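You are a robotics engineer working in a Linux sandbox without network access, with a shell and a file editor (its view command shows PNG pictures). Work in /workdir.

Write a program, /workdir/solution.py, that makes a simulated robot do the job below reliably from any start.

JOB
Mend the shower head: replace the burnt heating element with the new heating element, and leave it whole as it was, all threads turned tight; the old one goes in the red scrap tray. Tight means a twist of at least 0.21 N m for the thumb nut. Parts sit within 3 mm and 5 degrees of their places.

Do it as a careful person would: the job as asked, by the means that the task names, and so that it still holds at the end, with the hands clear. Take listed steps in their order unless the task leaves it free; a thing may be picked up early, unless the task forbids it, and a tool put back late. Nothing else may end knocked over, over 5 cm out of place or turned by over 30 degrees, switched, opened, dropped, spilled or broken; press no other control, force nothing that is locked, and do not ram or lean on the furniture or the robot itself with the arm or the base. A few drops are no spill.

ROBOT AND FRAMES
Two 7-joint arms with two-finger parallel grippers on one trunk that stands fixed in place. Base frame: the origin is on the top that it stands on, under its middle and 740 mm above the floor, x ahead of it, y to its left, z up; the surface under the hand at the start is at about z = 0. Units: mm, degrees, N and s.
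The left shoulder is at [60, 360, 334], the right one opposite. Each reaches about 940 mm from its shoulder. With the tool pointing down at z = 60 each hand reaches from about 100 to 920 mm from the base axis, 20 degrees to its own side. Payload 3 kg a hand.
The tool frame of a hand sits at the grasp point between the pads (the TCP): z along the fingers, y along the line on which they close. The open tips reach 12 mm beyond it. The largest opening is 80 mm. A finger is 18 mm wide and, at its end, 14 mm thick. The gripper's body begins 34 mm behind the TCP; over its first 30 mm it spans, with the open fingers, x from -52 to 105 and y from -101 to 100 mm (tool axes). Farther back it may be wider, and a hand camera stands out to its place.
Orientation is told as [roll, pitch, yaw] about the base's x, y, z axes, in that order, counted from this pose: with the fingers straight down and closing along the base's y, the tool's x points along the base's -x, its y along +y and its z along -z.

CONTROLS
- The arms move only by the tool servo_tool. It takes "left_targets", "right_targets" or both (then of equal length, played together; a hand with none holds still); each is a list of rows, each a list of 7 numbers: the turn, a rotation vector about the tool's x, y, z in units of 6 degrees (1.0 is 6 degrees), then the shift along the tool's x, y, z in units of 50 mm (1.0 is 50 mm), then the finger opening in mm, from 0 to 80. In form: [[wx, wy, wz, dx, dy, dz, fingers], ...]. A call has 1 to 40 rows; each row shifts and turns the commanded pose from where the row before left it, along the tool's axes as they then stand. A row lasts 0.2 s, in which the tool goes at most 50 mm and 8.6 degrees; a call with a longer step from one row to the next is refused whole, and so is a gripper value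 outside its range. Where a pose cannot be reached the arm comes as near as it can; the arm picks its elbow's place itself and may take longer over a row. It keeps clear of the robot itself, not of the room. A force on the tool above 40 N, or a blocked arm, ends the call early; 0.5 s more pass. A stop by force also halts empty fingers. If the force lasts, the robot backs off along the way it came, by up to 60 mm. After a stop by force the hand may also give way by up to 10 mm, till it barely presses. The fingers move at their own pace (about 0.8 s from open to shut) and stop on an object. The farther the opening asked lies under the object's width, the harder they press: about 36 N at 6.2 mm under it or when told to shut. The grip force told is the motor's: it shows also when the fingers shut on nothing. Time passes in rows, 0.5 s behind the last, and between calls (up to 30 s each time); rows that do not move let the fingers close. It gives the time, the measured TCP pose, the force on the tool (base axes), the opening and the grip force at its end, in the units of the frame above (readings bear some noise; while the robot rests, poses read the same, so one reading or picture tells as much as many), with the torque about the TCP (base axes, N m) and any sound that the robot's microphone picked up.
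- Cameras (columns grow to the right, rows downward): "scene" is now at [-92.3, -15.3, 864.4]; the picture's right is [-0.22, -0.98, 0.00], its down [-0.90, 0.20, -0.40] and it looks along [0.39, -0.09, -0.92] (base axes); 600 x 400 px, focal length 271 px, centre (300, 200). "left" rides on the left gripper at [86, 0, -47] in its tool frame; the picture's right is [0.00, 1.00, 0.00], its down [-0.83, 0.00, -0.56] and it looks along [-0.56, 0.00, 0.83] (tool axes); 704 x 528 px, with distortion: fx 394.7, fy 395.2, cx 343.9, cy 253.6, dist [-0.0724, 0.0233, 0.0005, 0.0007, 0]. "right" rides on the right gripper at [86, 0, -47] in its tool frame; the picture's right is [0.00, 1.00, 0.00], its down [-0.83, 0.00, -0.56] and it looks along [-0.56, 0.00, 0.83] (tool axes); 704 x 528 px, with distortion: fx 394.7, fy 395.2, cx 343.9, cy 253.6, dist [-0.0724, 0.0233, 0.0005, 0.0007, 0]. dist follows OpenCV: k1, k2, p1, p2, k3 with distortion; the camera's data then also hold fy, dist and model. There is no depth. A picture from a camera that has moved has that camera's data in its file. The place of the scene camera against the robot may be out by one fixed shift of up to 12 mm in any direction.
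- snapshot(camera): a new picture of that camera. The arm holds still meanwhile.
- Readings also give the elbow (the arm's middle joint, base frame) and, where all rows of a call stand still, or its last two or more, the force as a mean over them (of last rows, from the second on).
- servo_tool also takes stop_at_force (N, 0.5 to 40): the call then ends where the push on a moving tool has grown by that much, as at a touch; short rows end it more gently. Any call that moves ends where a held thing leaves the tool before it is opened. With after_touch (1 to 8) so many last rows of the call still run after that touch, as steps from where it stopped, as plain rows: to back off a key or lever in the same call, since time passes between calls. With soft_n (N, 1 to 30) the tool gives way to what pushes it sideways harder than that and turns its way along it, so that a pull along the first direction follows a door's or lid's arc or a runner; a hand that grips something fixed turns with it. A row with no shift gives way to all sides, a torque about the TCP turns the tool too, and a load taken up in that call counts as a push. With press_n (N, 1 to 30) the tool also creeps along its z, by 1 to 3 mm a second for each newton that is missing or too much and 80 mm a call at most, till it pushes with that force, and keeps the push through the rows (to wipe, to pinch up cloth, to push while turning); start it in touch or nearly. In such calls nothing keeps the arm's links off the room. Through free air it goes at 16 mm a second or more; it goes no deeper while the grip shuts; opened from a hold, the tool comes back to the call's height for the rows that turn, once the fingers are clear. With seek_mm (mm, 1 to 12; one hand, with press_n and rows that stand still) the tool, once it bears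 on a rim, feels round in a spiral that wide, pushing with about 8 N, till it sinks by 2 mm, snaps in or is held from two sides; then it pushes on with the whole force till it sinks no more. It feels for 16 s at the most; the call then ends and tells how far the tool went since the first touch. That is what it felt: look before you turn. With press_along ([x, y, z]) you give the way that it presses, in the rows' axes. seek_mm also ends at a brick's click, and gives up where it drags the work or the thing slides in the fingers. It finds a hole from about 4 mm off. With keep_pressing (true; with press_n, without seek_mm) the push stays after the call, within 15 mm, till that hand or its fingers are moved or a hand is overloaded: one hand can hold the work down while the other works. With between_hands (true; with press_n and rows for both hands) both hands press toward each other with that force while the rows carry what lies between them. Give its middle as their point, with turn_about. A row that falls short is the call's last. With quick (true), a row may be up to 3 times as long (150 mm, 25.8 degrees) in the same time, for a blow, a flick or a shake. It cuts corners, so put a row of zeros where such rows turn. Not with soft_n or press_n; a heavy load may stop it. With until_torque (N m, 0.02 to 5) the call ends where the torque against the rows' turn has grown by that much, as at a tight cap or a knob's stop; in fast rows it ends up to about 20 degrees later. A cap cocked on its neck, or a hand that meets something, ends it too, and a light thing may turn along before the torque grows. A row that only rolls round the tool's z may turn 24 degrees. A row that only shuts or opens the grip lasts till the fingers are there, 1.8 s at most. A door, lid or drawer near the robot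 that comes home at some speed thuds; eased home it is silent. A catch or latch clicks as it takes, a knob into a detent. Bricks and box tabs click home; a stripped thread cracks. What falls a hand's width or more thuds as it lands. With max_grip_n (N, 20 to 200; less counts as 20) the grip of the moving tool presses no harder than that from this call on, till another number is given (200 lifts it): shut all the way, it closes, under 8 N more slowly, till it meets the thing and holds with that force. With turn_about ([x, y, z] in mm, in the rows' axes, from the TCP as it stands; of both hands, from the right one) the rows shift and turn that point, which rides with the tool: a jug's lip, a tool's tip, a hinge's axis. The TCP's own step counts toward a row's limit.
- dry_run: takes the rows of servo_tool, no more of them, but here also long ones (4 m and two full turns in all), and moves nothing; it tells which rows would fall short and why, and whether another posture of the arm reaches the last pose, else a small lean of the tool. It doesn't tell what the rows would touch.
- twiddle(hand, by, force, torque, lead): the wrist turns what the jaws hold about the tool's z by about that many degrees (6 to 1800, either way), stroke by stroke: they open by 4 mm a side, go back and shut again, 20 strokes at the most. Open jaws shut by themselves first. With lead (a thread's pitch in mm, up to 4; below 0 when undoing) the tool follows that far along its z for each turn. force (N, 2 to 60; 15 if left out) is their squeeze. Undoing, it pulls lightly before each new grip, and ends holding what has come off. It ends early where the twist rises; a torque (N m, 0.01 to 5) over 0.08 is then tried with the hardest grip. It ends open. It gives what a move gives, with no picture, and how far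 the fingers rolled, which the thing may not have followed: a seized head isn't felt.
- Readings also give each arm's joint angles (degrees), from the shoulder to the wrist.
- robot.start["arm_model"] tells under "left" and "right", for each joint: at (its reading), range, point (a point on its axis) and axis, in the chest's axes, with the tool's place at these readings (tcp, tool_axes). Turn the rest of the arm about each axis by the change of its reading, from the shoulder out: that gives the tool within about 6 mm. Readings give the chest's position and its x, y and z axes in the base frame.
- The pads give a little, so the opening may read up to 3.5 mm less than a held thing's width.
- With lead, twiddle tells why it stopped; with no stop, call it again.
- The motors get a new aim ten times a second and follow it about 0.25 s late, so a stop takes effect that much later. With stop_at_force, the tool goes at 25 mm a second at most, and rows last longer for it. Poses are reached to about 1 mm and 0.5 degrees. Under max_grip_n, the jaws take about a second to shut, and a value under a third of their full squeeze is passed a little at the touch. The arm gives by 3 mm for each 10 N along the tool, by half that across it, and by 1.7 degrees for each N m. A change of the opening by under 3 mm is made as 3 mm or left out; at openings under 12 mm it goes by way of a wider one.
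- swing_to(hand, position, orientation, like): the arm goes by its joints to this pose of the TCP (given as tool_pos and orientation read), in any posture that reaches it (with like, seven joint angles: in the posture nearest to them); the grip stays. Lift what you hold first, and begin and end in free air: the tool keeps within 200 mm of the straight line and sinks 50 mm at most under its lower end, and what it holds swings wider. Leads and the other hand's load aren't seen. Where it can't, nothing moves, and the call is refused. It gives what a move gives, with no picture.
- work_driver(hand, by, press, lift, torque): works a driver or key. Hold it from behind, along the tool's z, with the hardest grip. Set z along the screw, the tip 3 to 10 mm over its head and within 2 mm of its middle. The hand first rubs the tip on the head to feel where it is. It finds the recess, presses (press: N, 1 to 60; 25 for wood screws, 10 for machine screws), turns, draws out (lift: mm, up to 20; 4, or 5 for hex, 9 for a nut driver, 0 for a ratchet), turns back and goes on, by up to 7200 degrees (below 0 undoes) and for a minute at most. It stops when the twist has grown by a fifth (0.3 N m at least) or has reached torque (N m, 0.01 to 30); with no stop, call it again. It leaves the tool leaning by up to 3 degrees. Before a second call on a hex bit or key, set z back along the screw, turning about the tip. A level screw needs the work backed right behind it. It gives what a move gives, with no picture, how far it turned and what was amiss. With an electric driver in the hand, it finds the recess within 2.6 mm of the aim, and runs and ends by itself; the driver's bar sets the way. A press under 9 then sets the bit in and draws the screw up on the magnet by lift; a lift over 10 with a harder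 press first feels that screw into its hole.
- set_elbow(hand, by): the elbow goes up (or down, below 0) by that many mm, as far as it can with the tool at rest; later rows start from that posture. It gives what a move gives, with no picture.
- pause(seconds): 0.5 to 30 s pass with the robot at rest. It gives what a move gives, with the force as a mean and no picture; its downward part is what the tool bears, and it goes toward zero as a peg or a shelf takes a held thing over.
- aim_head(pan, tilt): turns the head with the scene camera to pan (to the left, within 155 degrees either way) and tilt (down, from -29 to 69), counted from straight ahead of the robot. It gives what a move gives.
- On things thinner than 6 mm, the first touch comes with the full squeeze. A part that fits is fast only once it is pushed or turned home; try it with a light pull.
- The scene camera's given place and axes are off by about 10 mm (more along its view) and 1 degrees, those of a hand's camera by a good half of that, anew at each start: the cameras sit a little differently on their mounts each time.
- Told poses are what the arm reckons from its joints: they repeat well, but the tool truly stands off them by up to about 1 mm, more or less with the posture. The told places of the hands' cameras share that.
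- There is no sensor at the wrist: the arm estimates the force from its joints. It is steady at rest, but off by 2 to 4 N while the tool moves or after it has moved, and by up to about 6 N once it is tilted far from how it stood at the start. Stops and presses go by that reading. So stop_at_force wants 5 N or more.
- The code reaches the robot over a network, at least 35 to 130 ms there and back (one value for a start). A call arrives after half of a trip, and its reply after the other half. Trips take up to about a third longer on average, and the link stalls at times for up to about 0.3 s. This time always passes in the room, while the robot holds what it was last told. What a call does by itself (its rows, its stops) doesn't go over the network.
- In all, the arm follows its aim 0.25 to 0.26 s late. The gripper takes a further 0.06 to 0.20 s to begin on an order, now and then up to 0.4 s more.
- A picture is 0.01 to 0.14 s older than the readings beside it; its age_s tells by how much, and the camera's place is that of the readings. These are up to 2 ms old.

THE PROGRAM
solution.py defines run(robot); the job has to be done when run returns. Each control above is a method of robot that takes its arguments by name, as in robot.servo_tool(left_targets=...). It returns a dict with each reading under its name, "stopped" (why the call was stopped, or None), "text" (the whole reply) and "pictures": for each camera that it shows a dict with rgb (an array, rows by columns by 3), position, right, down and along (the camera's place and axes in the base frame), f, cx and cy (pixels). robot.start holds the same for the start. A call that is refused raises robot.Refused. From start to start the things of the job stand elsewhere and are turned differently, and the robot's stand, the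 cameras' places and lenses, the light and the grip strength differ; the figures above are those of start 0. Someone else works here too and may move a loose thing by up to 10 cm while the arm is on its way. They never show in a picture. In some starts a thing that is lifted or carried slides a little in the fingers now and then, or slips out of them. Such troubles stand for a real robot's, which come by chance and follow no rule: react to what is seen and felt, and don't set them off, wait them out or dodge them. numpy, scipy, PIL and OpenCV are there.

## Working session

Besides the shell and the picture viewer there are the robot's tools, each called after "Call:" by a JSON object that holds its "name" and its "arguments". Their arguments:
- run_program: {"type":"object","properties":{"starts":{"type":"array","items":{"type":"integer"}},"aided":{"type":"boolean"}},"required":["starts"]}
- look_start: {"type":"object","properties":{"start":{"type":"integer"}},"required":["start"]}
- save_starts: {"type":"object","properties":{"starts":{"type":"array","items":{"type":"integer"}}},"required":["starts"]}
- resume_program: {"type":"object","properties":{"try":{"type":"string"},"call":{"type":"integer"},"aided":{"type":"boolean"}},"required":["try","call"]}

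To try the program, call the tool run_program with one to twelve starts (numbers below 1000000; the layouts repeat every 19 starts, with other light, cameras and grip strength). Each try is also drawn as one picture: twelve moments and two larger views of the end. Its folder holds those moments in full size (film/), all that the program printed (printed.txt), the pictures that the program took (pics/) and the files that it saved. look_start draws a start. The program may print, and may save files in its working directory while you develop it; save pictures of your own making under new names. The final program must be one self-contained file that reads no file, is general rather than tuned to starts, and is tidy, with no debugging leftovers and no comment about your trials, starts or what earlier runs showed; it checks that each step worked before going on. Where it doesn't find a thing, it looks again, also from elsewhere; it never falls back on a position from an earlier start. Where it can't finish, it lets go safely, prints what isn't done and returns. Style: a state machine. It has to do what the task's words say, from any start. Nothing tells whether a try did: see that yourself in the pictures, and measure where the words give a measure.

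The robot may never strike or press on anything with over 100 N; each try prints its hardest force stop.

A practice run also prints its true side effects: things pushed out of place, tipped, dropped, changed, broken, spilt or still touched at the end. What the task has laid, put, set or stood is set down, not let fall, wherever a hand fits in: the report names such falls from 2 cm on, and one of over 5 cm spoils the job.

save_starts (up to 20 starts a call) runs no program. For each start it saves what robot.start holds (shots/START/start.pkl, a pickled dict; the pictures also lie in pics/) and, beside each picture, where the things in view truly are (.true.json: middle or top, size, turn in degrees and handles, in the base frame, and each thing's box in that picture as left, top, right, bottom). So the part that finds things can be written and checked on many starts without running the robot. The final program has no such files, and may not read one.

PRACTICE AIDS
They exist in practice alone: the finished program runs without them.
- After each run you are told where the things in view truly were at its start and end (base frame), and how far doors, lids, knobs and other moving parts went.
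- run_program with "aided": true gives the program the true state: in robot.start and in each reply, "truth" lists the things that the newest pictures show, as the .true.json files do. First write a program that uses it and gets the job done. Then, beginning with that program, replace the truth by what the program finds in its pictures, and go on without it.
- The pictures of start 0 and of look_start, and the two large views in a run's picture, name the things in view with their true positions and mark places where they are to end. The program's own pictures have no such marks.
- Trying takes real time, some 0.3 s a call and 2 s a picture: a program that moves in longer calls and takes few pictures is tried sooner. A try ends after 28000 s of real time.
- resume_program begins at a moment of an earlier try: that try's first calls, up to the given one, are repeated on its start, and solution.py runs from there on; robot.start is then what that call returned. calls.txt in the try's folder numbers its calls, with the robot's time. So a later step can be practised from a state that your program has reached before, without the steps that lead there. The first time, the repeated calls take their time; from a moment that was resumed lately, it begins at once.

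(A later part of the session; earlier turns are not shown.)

View /workdir/runs/097_start195/film.png

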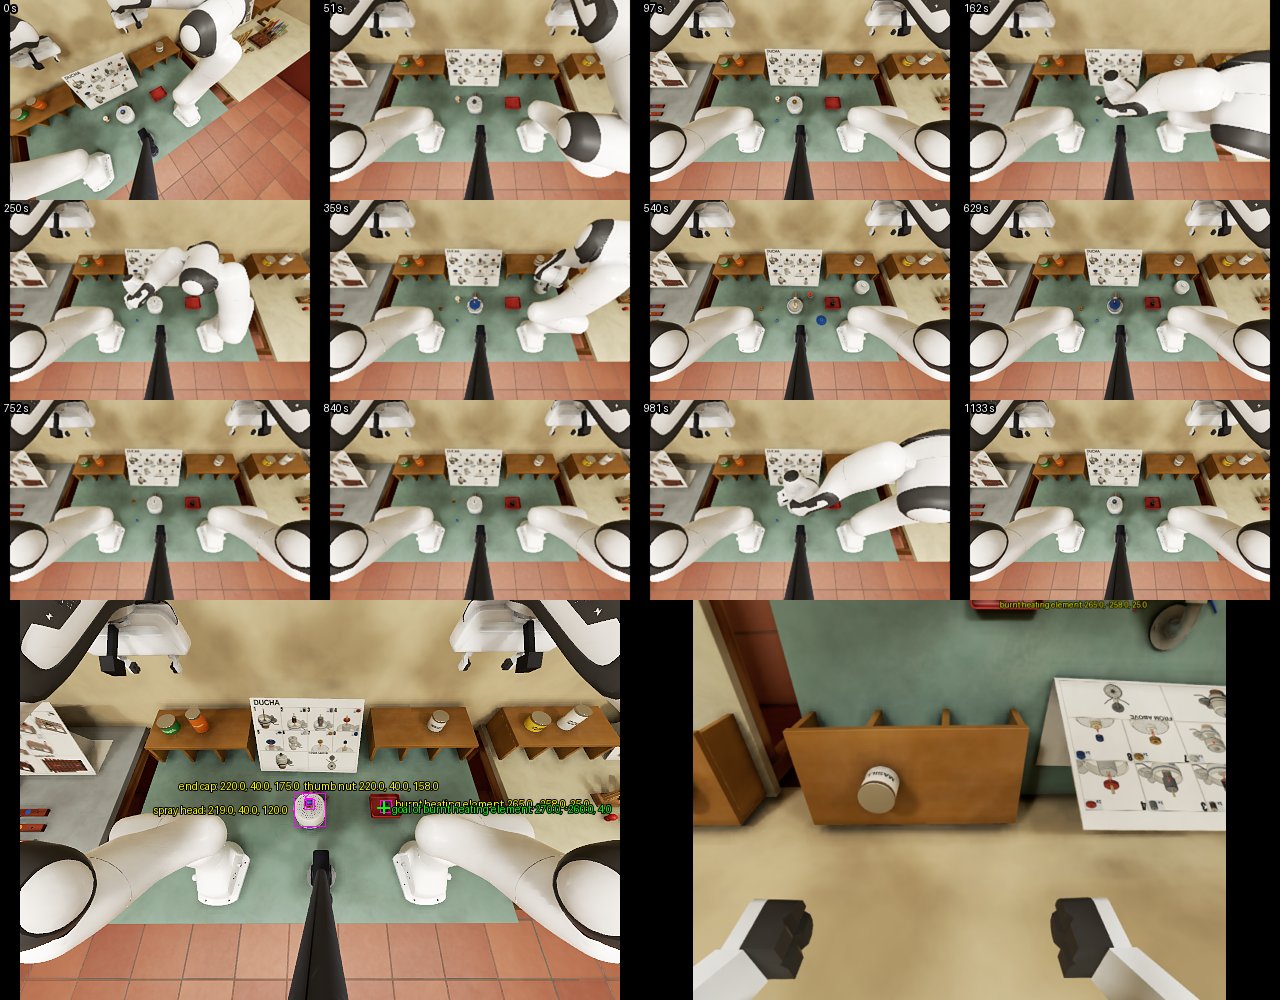

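Call:
{"name": "run_program", "arguments": {"starts": [206,207,208,209,210,211,212,213,214,215,216,217]}}

```text
start 206: the program ran to its end; ended at 802 s after 414 calls; force stops 0; side effects: none; picture: runs/098_start206/film.png
truly, at the start (base frame, mm): heating element middle [296.0, 148.0, 21.0], turned 115.0 degrees; spray head middle [220.0, -10.0, 120.0], turned -90.0 degrees; thumb nut middle [220.0, -10.0, 158.0], turned -90.0 degrees; end cap middle [220.0, -10.0, 175.0], turned -90.0 degrees; scrap top [270.0, -310.0, 4.0], turned -90.0 degrees; putty tin middle [590.0, -530.0, 146.0], turned -90.0 degrees; shower leaflet middle [575.0, -4.0, 133.0], turned -86.0 degrees; red scrap tray middle [270.0, -310.0, 14.0], turned -90.0 degrees
truly, at the end (base frame, mm): spray head middle [221.0, -10.0, 120.0], turned -89.0 degrees; thumb nut middle [220.0, -10.0, 158.0], turned -14.0 degrees; end cap middle [220.0, -10.0, 175.0], turned -90.0 degrees; burnt heating element middle [261.0, -301.0, 25.0], turned 4.0 degrees; scrap top [270.0, -310.0, 4.0], turned -90.0 degrees; washer tin middle [590.0, 450.0, 159.0], turned -90.0 degrees
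The shower head is mended, and the burnt element lies in the scrap tray.

start 207: the program ran to its end; ended at 763 s after 414 calls; force stops 0; side effects: none; picture: runs/098_start207/film.png
truly, at the start (base frame, mm): heating element middle [190.0, 199.0, 21.0], turned 161.0 degrees; spray head middle [270.0, 40.0, 120.0], turned -90.0 degrees; thumb nut middle [270.0, 40.0, 158.0], turned -90.0 degrees; end cap middle [270.0, 40.0, 175.0], turned -90.0 degrees; scrap top [320.0, -260.0, 4.0], turned -90.0 degrees; washer tin middle [640.0, 500.0, 159.0], turned -90.0 degrees; putty tin middle [640.0, -480.0, 146.0], turned -90.0 degrees; grease tin middle [640.0, 630.0, 139.0], turned -90.0 degrees; shower leaflet middle [563.0, 42.0, 133.0], turned -92.0 degrees
truly, at the end (base frame, mm): spray head middle [270.0, 39.0, 120.0], turned -90.0 degrees; thumb nut middle [270.0, 40.0, 158.0], turned 113.0 degrees; end cap middle [270.0, 40.0, 175.0], turned -87.0 degrees; burnt heating element middle [313.0, -254.0, 25.0], turned -132.0 degrees; scrap top [320.0, -260.0, 4.0], turned -90.0 degrees
The shower head is mended, and the burnt element lies in the scrap tray.

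start 208: the program ran to its end; ended at 765 s after 412 calls; force stops 0; side effects: none; picture: runs/098_start208/film.png
truly, at the start (base frame, mm): heating element middle [205.0, 195.0, 21.0], turned -19.0 degrees; spray head middle [270.0, -10.0, 120.0], turned -90.0 degrees; thumb nut middle [270.0, -10.0, 158.0], turned -90.0 degrees; end cap middle [270.0, -10.0, 175.0], turned -90.0 degrees; scrap top [320.0, -310.0, 4.0], turned -90.0 degrees; putty tin middle [640.0, -530.0, 146.0], turned -90.0 degrees; washer tin middle [640.0, 450.0, 159.0], turned -90.0 degrees; red scrap tray middle [320.0, -310.0, 14.0], turned -90.0 degrees; shower leaflet middle [556.0, 8.0, 133.0], turned -85.0 degrees
truly, at the end (base frame, mm): spray head middle [270.0, -11.0, 120.0], turned -98.0 degrees; thumb nut middle [270.0, -10.0, 158.0], turned -9.0 degrees; end cap middle [270.0, -10.0, 175.0], turned -90.0 degrees; burnt heating element middle [312.0, -309.0, 25.0], turned -140.0 degrees; scrap top [320.0, -310.0, 4.0], turned -90.0 degrees
The shower head is mended, and the burnt element lies in the scrap tray.

start 209: the program ran to its end; ended at 762 s after 389 calls; force stops 0; side effects: none; picture: runs/098_start209/film.png
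truly, at the start (base frame, mm): heating element middle [227.0, 206.0, 21.0], turned -1.0 degrees; spray head middle [270.0, 40.0, 120.0], turned -90.0 degrees; thumb nut middle [270.0, 40.0, 158.0], turned -90.0 degrees; end cap middle [270.0, 40.0, 175.0], turned -90.0 degrees; scrap top [320.0, -260.0, 4.0], turned -90.0 degrees; washer tin middle [640.0, 500.0, 159.0], turned -90.0 degrees; shower leaflet middle [619.0, 53.0, 133.0], turned -91.0 degrees; putty tin middle [640.0, -480.0, 146.0], turned -90.0 degrees; red scrap tray middle [320.0, -260.0, 14.0], turned -90.0 degrees
truly, at the end (base frame, mm): spray head middle [270.0, 40.0, 120.0], turned -89.0 degrees; thumb nut middle [270.0, 40.0, 158.0], turned 100.0 degrees; end cap middle [270.0, 40.0, 175.0], turned -99.0 degrees; burnt heating element middle [311.0, -258.0, 25.0], turned -133.0 degrees; scrap top [320.0, -260.0, 4.0], turned -90.0 degrees
The shower head is mended, and the burnt element lies in the scrap tray.

start 210: the program ran to its end; ended at 772 s after 424 calls; force stops 0; side effects: none; picture: runs/098_start210/film.png
truly, at the start (base frame, mm): heating element middle [209.0, 197.0, 21.0], turned 29.0 degrees; spray head middle [270.0, 90.0, 120.0], turned -90.0 degrees; thumb nut middle [270.0, 90.0, 158.0], turned -90.0 degrees; end cap middle [270.0, 90.0, 175.0], turned -90.0 degrees; scrap top [320.0, -210.0, 4.0], turned -90.0 degrees; shower leaflet middle [610.0, 81.0, 133.0], turned -100.0 degrees; putty tin middle [640.0, -430.0, 146.0], turned -90.0 degrees; washer tin middle [640.0, 550.0, 159.0], turned -90.0 degrees
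truly, at the end (base frame, mm): filter screen middle [270.0, 90.0, 126.0], turned -90.0 degrees; spray head middle [270.0, 90.0, 120.0], turned -92.0 degrees; thumb nut middle [270.0, 90.0, 158.0], turned -9.0 degrees; end cap middle [270.0, 90.0, 175.0], turned -55.0 degrees; burnt heating element middle [315.0, -215.0, 25.0], turned -127.0 degrees; scrap top [320.0, -210.0, 4.0], turned -90.0 degrees
The shower head is mended, and the burnt element lies in the scrap tray.

start 211: the program ran to its end; ended at 802 s after 405 calls; force stops 0; side effects: none; picture: runs/098_start211/film.png
truly, at the start (base frame, mm): heating element middle [328.0, 359.0, 21.0], turned -144.0 degrees; spray head middle [220.0, 40.0, 120.0], turned -90.0 degrees; thumb nut middle [220.0, 40.0, 158.0], turned -90.0 degrees; end cap middle [220.0, 40.0, 175.0], turned -90.0 degrees; scrap top [270.0, -260.0, 4.0], turned -90.0 degrees; washer tin middle [590.0, 500.0, 159.0], turned -90.0 degrees; putty tin middle [590.0, -480.0, 146.0], turned -90.0 degrees; shower leaflet middle [501.0, 31.0, 133.0], turned -88.0 degrees; grease tin middle [590.0, 630.0, 139.0], turned -90.0 degrees
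truly, at the end (base frame, mm): spray head middle [220.0, 40.0, 120.0], turned -88.0 degrees; thumb nut middle [220.0, 40.0, 158.0], turned 10.0 degrees; end cap middle [220.0, 40.0, 175.0], turned -95.0 degrees; burnt heating element middle [263.0, -259.0, 25.0], turned -131.0 degrees; scrap top [270.0, -260.0, 4.0], turned -90.0 degrees
The shower head is mended, and the burnt element lies in the scrap tray.

start 212: the program ran to its end; ended at 830 s after 448 calls; force stops 1, the hardest at 40 N; side effects: none; picture: runs/098_start212/film.png
truly, at the start (base frame, mm): heating element middle [384.0, 307.0, 21.0], turned 61.0 degrees; spray head middle [220.0, 40.0, 120.0], turned -90.0 degrees; thumb nut middle [220.0, 40.0, 158.0], turned -90.0 degrees; end cap middle [220.0, 40.0, 175.0], turned -90.0 degrees; scrap top [270.0, -260.0, 4.0], turned -90.0 degrees; washer tin middle [590.0, 500.0, 159.0], turned -90.0 degrees; shower leaflet middle [517.0, 11.0, 133.0], turned -84.0 degrees; putty tin middle [590.0, -480.0, 146.0], turned -90.0 degrees
truly, at the end (base frame, mm): spray head middle [221.0, 40.0, 120.0], turned -86.0 degrees; thumb nut middle [220.0, 40.0, 158.0], turned 104.0 degrees; end cap middle [220.0, 40.0, 175.0], turned -90.0 degrees; burnt heating element middle [265.0, -260.0, 25.0], turned -132.0 degrees; scrap top [270.0, -260.0, 4.0], turned -90.0 degrees
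The shower head is mended, and the burnt element lies in the scrap tray.

start 213: the program ran to its end; ended at 766 s after 423 calls; force stops 0; side effects: none; picture: runs/098_start213/film.png
truly, at the start (base frame, mm): heating element middle [170.0, 170.0, 21.0], turned 4.0 degrees; spray head middle [270.0, 40.0, 120.0], turned -90.0 degrees; thumb nut middle [270.0, 40.0, 158.0], turned -90.0 degrees; end cap middle [270.0, 40.0, 175.0], turned -90.0 degrees; scrap top [320.0, -260.0, 4.0], turned -90.0 degrees; washer tin middle [640.0, 500.0, 159.0], turned -90.0 degrees; putty tin middle [640.0, -480.0, 146.0], turned -90.0 degrees; shower leaflet middle [596.0, 24.0, 133.0], turned -79.0 degrees; grease tin middle [640.0, 630.0, 139.0], turned -90.0 degrees
truly, at the end (base frame, mm): spray head middle [271.0, 40.0, 120.0], turned -89.0 degrees; thumb nut middle [270.0, 40.0, 158.0], turned 93.0 degrees; end cap middle [270.0, 40.0, 175.0], turned -89.0 degrees; burnt heating element middle [318.0, -255.0, 25.0], turned -133.0 degrees; scrap top [320.0, -260.0, 4.0], turned -90.0 degrees
The shower head is mended, and the burnt element lies in the scrap tray.

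start 214: the program ran to its end; ended at 822 s after 432 calls; force stops 1, the hardest at 40 N; side effects: none; picture: runs/098_start214/film.png
truly, at the start (base frame, mm): heating element middle [302.0, 185.0, 21.0], turned -169.0 degrees; spray head middle [220.0, 40.0, 120.0], turned -90.0 degrees; thumb nut middle [220.0, 40.0, 158.0], turned -90.0 degrees; end cap middle [220.0, 40.0, 175.0], turned -90.0 degrees; scrap top [270.0, -260.0, 4.0], turned -90.0 degrees; washer tin middle [590.0, 500.0, 159.0], turned -90.0 degrees; putty tin middle [590.0, -480.0, 146.0], turned -90.0 degrees; shower leaflet middle [537.0, 51.0, 133.0], turned -92.0 degrees
truly, at the end (base frame, mm): filter screen middle [220.0, 40.0, 126.0], turned -87.0 degrees; spray head middle [220.0, 41.0, 120.0], turned -90.0 degrees; thumb nut middle [220.0, 40.0, 158.0], turned -20.0 degrees; end cap middle [220.0, 40.0, 175.0], turned -90.0 degrees; burnt heating element middle [265.0, -255.0, 25.0], turned -130.0 degrees; scrap top [270.0, -260.0, 4.0], turned -90.0 degrees
The shower head is mended, and the burnt element lies in the scrap tray.

start 215: the program ran to its end; ended at 784 s after 409 calls; force stops 0; side effects: none; picture: runs/098_start215/film.png
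truly, at the start (base frame, mm): heating element middle [250.0, -211.0, 21.0], turned -38.0 degrees; spray head middle [270.0, -110.0, 120.0], turned -90.0 degrees; thumb nut middle [270.0, -110.0, 158.0], turned -90.0 degrees; end cap middle [270.0, -110.0, 175.0], turned -90.0 degrees; scrap top [320.0, -410.0, 4.0], turned -90.0 degrees; shower leaflet middle [585.0, -109.0, 133.0], turned -83.0 degrees
truly, at the end (base frame, mm): spray head middle [270.0, -111.0, 120.0], turned -89.0 degrees; thumb nut middle [270.0, -110.0, 158.0], turned -1.0 degrees; end cap middle [270.0, -110.0, 175.0], turned -89.0 degrees; burnt heating element middle [314.0, -406.0, 25.0], turned -150.0 degrees; scrap top [320.0, -410.0, 4.0], turned -90.0 degrees
The shower head is mended, and the burnt element lies in the scrap tray.

start 216: the program ran to its end; ended at 840 s after 497 calls; force stops 0; side effects: none; picture: runs/098_start216/film.png
truly, at the start (base frame, mm): heating element middle [84.0, 168.0, 21.0], turned 29.0 degrees; spray head middle [270.0, 90.0, 120.0], turned -90.0 degrees; thumb nut middle [270.0, 90.0, 158.0], turned -90.0 degrees; end cap middle [270.0, 90.0, 175.0], turned -90.0 degrees; scrap top [320.0, -210.0, 4.0], turned -90.0 degrees; shower leaflet middle [543.0, 102.0, 133.0], turned -97.0 degrees; washer tin middle [640.0, 550.0, 159.0], turned -90.0 degrees; red scrap tray middle [320.0, -210.0, 14.0], turned -90.0 degrees
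truly, at the end (base frame, mm): spray head middle [270.0, 91.0, 120.0], turned -92.0 degrees; thumb nut middle [270.0, 90.0, 158.0], turned -70.0 degrees; end cap middle [270.0, 90.0, 175.0], turned -90.0 degrees; burnt heating element middle [307.0, -217.0, 25.0], turned -115.0 degrees; scrap top [320.0, -210.0, 4.0], turned -90.0 degrees
thumb nut: the fingers shut to 0 mm
The shower head is mended, and the burnt element lies in the scrap tray.

start 217: the program ran to its end; ended at 787 s after 420 calls; force stops 0; side effects: none; picture: runs/098_start217/film.png
truly, at the start (base frame, mm): heating element middle [428.0, 202.0, 21.0], turned 119.0 degrees; spray head middle [270.0, -60.0, 120.0], turned -90.0 degrees; thumb nut middle [270.0, -60.0, 158.0], turned -90.0 degrees; end cap middle [270.0, -60.0, 175.0], turned -90.0 degrees; scrap top [320.0, -360.0, 4.0], turned -90.0 degrees; washer tin middle [640.0, 400.0, 159.0], turned -90.0 degrees; putty tin middle [640.0, -580.0, 146.0], turned -90.0 degrees; shower leaflet middle [573.0, -92.0, 133.0], turned -91.0 degrees; red scrap tray middle [320.0, -360.0, 14.0], turned -90.0 degrees
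truly, at the end (base frame, mm): heating element middle [270.0, -60.0, 83.0], turned 27.0 degrees; spray head middle [270.0, -59.0, 120.0], turned -79.0 degrees; thumb nut middle [270.0, -60.0, 158.0], turned -25.0 degrees; end cap middle [270.0, -60.0, 175.0], turned -92.0 degrees; burnt heating element middle [311.0, -361.0, 25.0], turned -146.0 degrees; scrap top [320.0, -360.0, 4.0], turned -90.0 degrees
spray head: the fingers shut to 0 mm
The shower head is mended, and the burnt element lies in the scrap tray.
```

```bash
cd /workdir; python dev/inner.py 098 206:220,-10 207:270,40 208:270,-10 209:270,40 210:270,90 211:220,40 212:220,40 213:270,40 214:220,40 215:270,-110 216:270,90 217:270,-60; cmp solution.py dev/final_v4.py && cmp solution.py runs/098_start217/solution.py && echo same; grep -n "^\s*#\|  # " solution.py | grep -i "start\b\|trial\|run\b\|earlier\|tried" 
```

```text
206 [('266_right', 98), ('298_left', 99), ('322_right', 140), ('345_left', 154), ('427_left', 168), ('456_right', 178)]
207 [('274_right', 98), ('298_left', 100), ('322_left', 138), ('344_left', 152), ('430_left', 166), ('454_left', 179)]
208 [('277_right', 97), ('310_left', 101), ('331_right', 138), ('356_left', 153), ('429_right', 167), ('453_left', 182)]
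209 [('257_right', 98), ('284_left', 100), ('308_right', 137), ('330_left', 152), ('403_left', 167), ('429_left', 177)]
210 [('293_right', 97), ('316_left', 100), ('337_left', 138), ('361_right', 152), ('440_right', 167), ('466_right', 180)]
211 [('265_right', 97), ('292_right', 99), ('317_left', 137), ('339_left', 153), ('425_right', 167), ('447_right', 181)]
212 [('296_right', 97), ('325_left', 100), ('352_right', 136), ('377_left', 153), ('464_right', 167), ('490_right', 175)]
213 [('291_right', 98), ('317_left', 100), ('345_left', 138), ('367_left', 154), ('443_left', 168), ('464_left', 180)]
214 [('264_right', 97), ('291_left', 100), ('316_left', 139), ('340_right', 153), ('449_right', 167), ('474_right', 180)]
215 [('276_left', 99), ('300_right', 99), ('324_right', 137), ('348_left', 153), ('423_left', 167), ('449_left', 177)]
216 [('346_left', 98), ('370_left', 99), ('391_left', 138), ('415_right', 153), ('512_left', 168), ('538_right', 180)]
217 [('265_right', 97), ('289_right', 99), ('313_right', 137), ('357_right', 152), ('437_right', 167), ('460_right', 181)]
same
158:THREAD_PITCH, THREAD_START = 1.25, 160.0            # the nut's foot meets the thread at that height
1532:        height = np.clip(arm.aim.at[2] - NUT.hold, NUT.seat + 1.5, THREAD_START) + NUT.hold   # tips off the spray head
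1604:            else:   # it is caught and needs a new run, or it has slid down in the fingers and is seated
```

View /workdir/view/a.png

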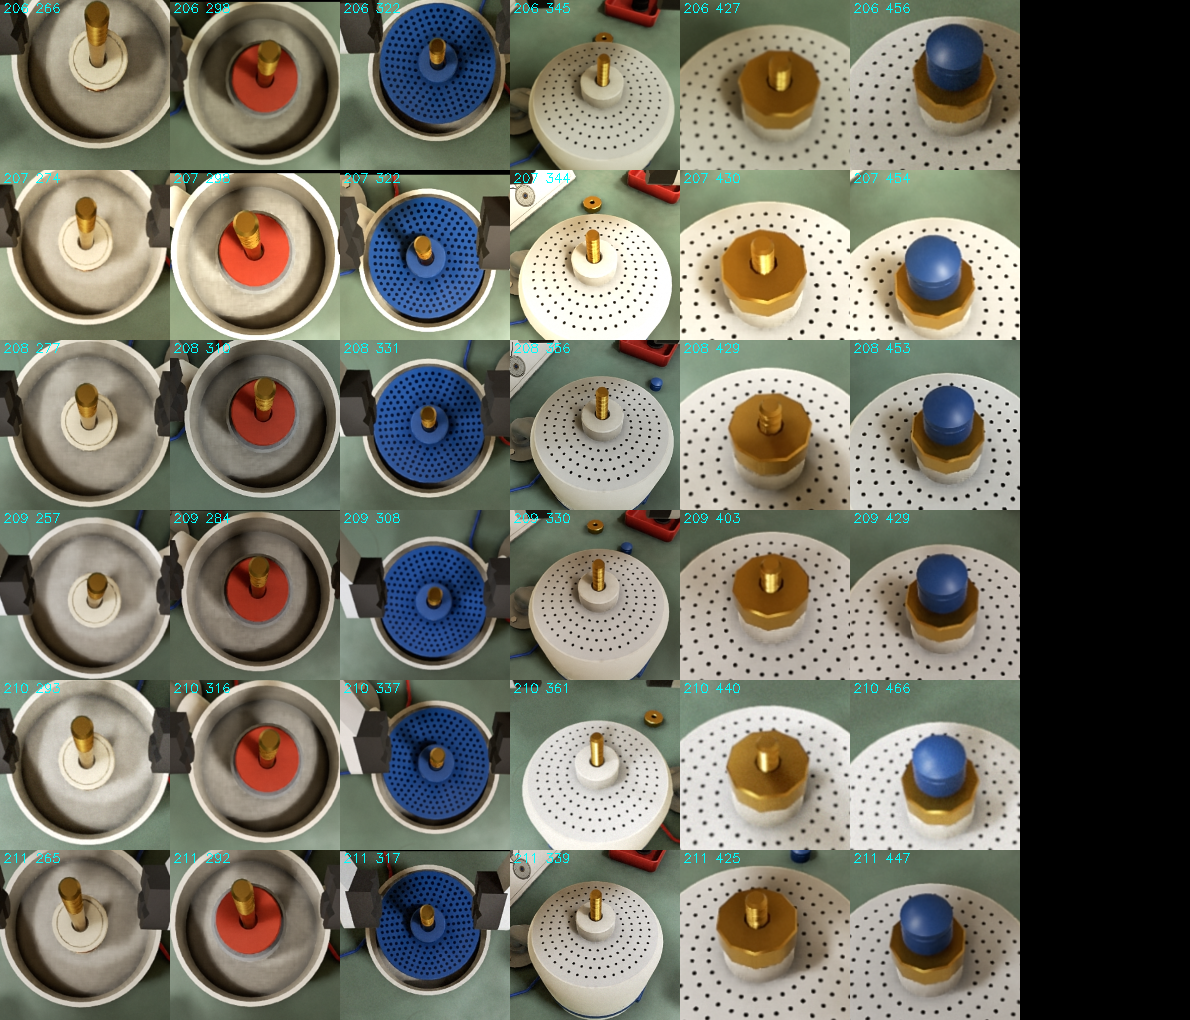

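View /workdir/view/b.png

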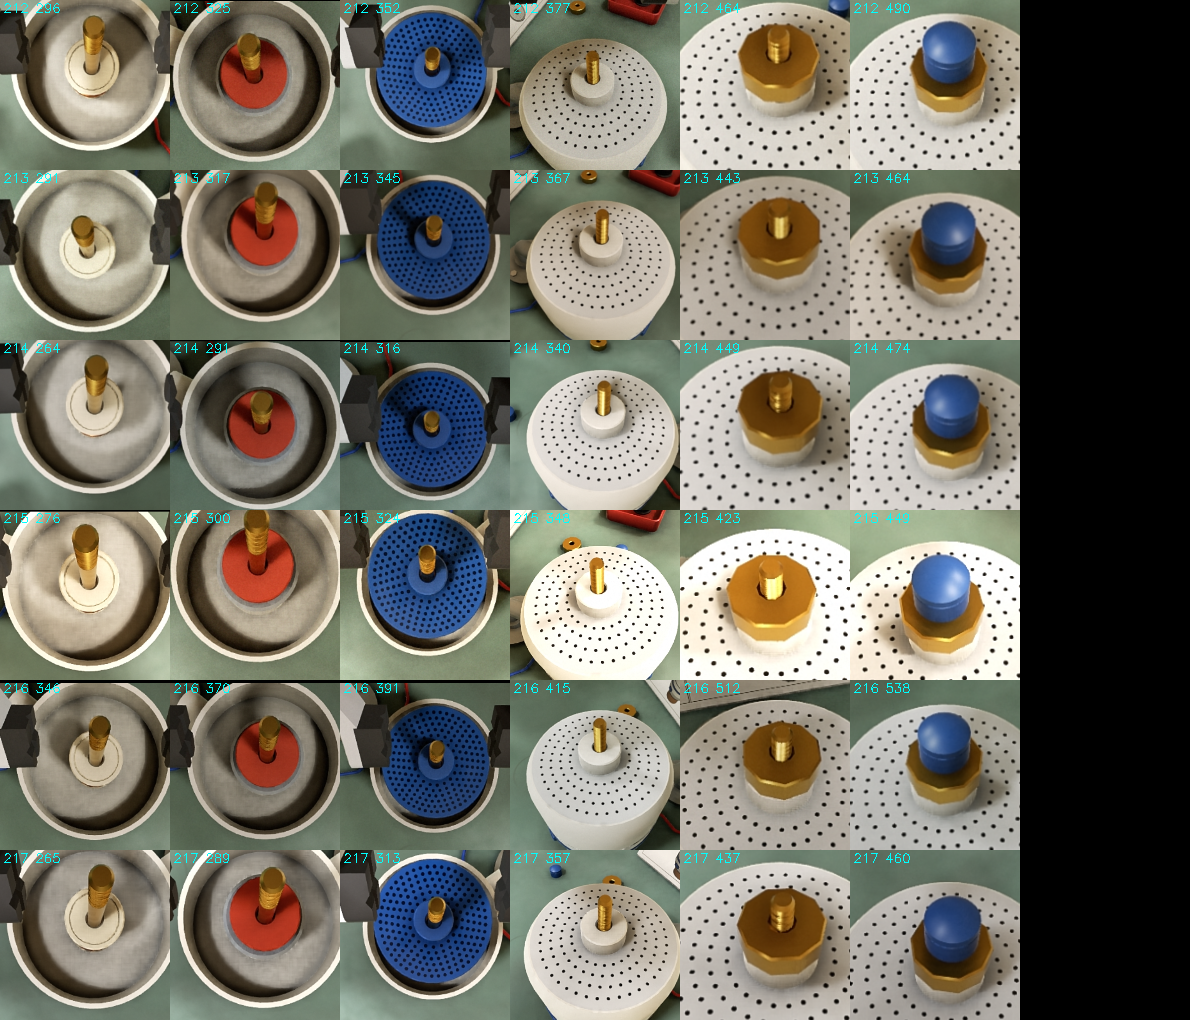

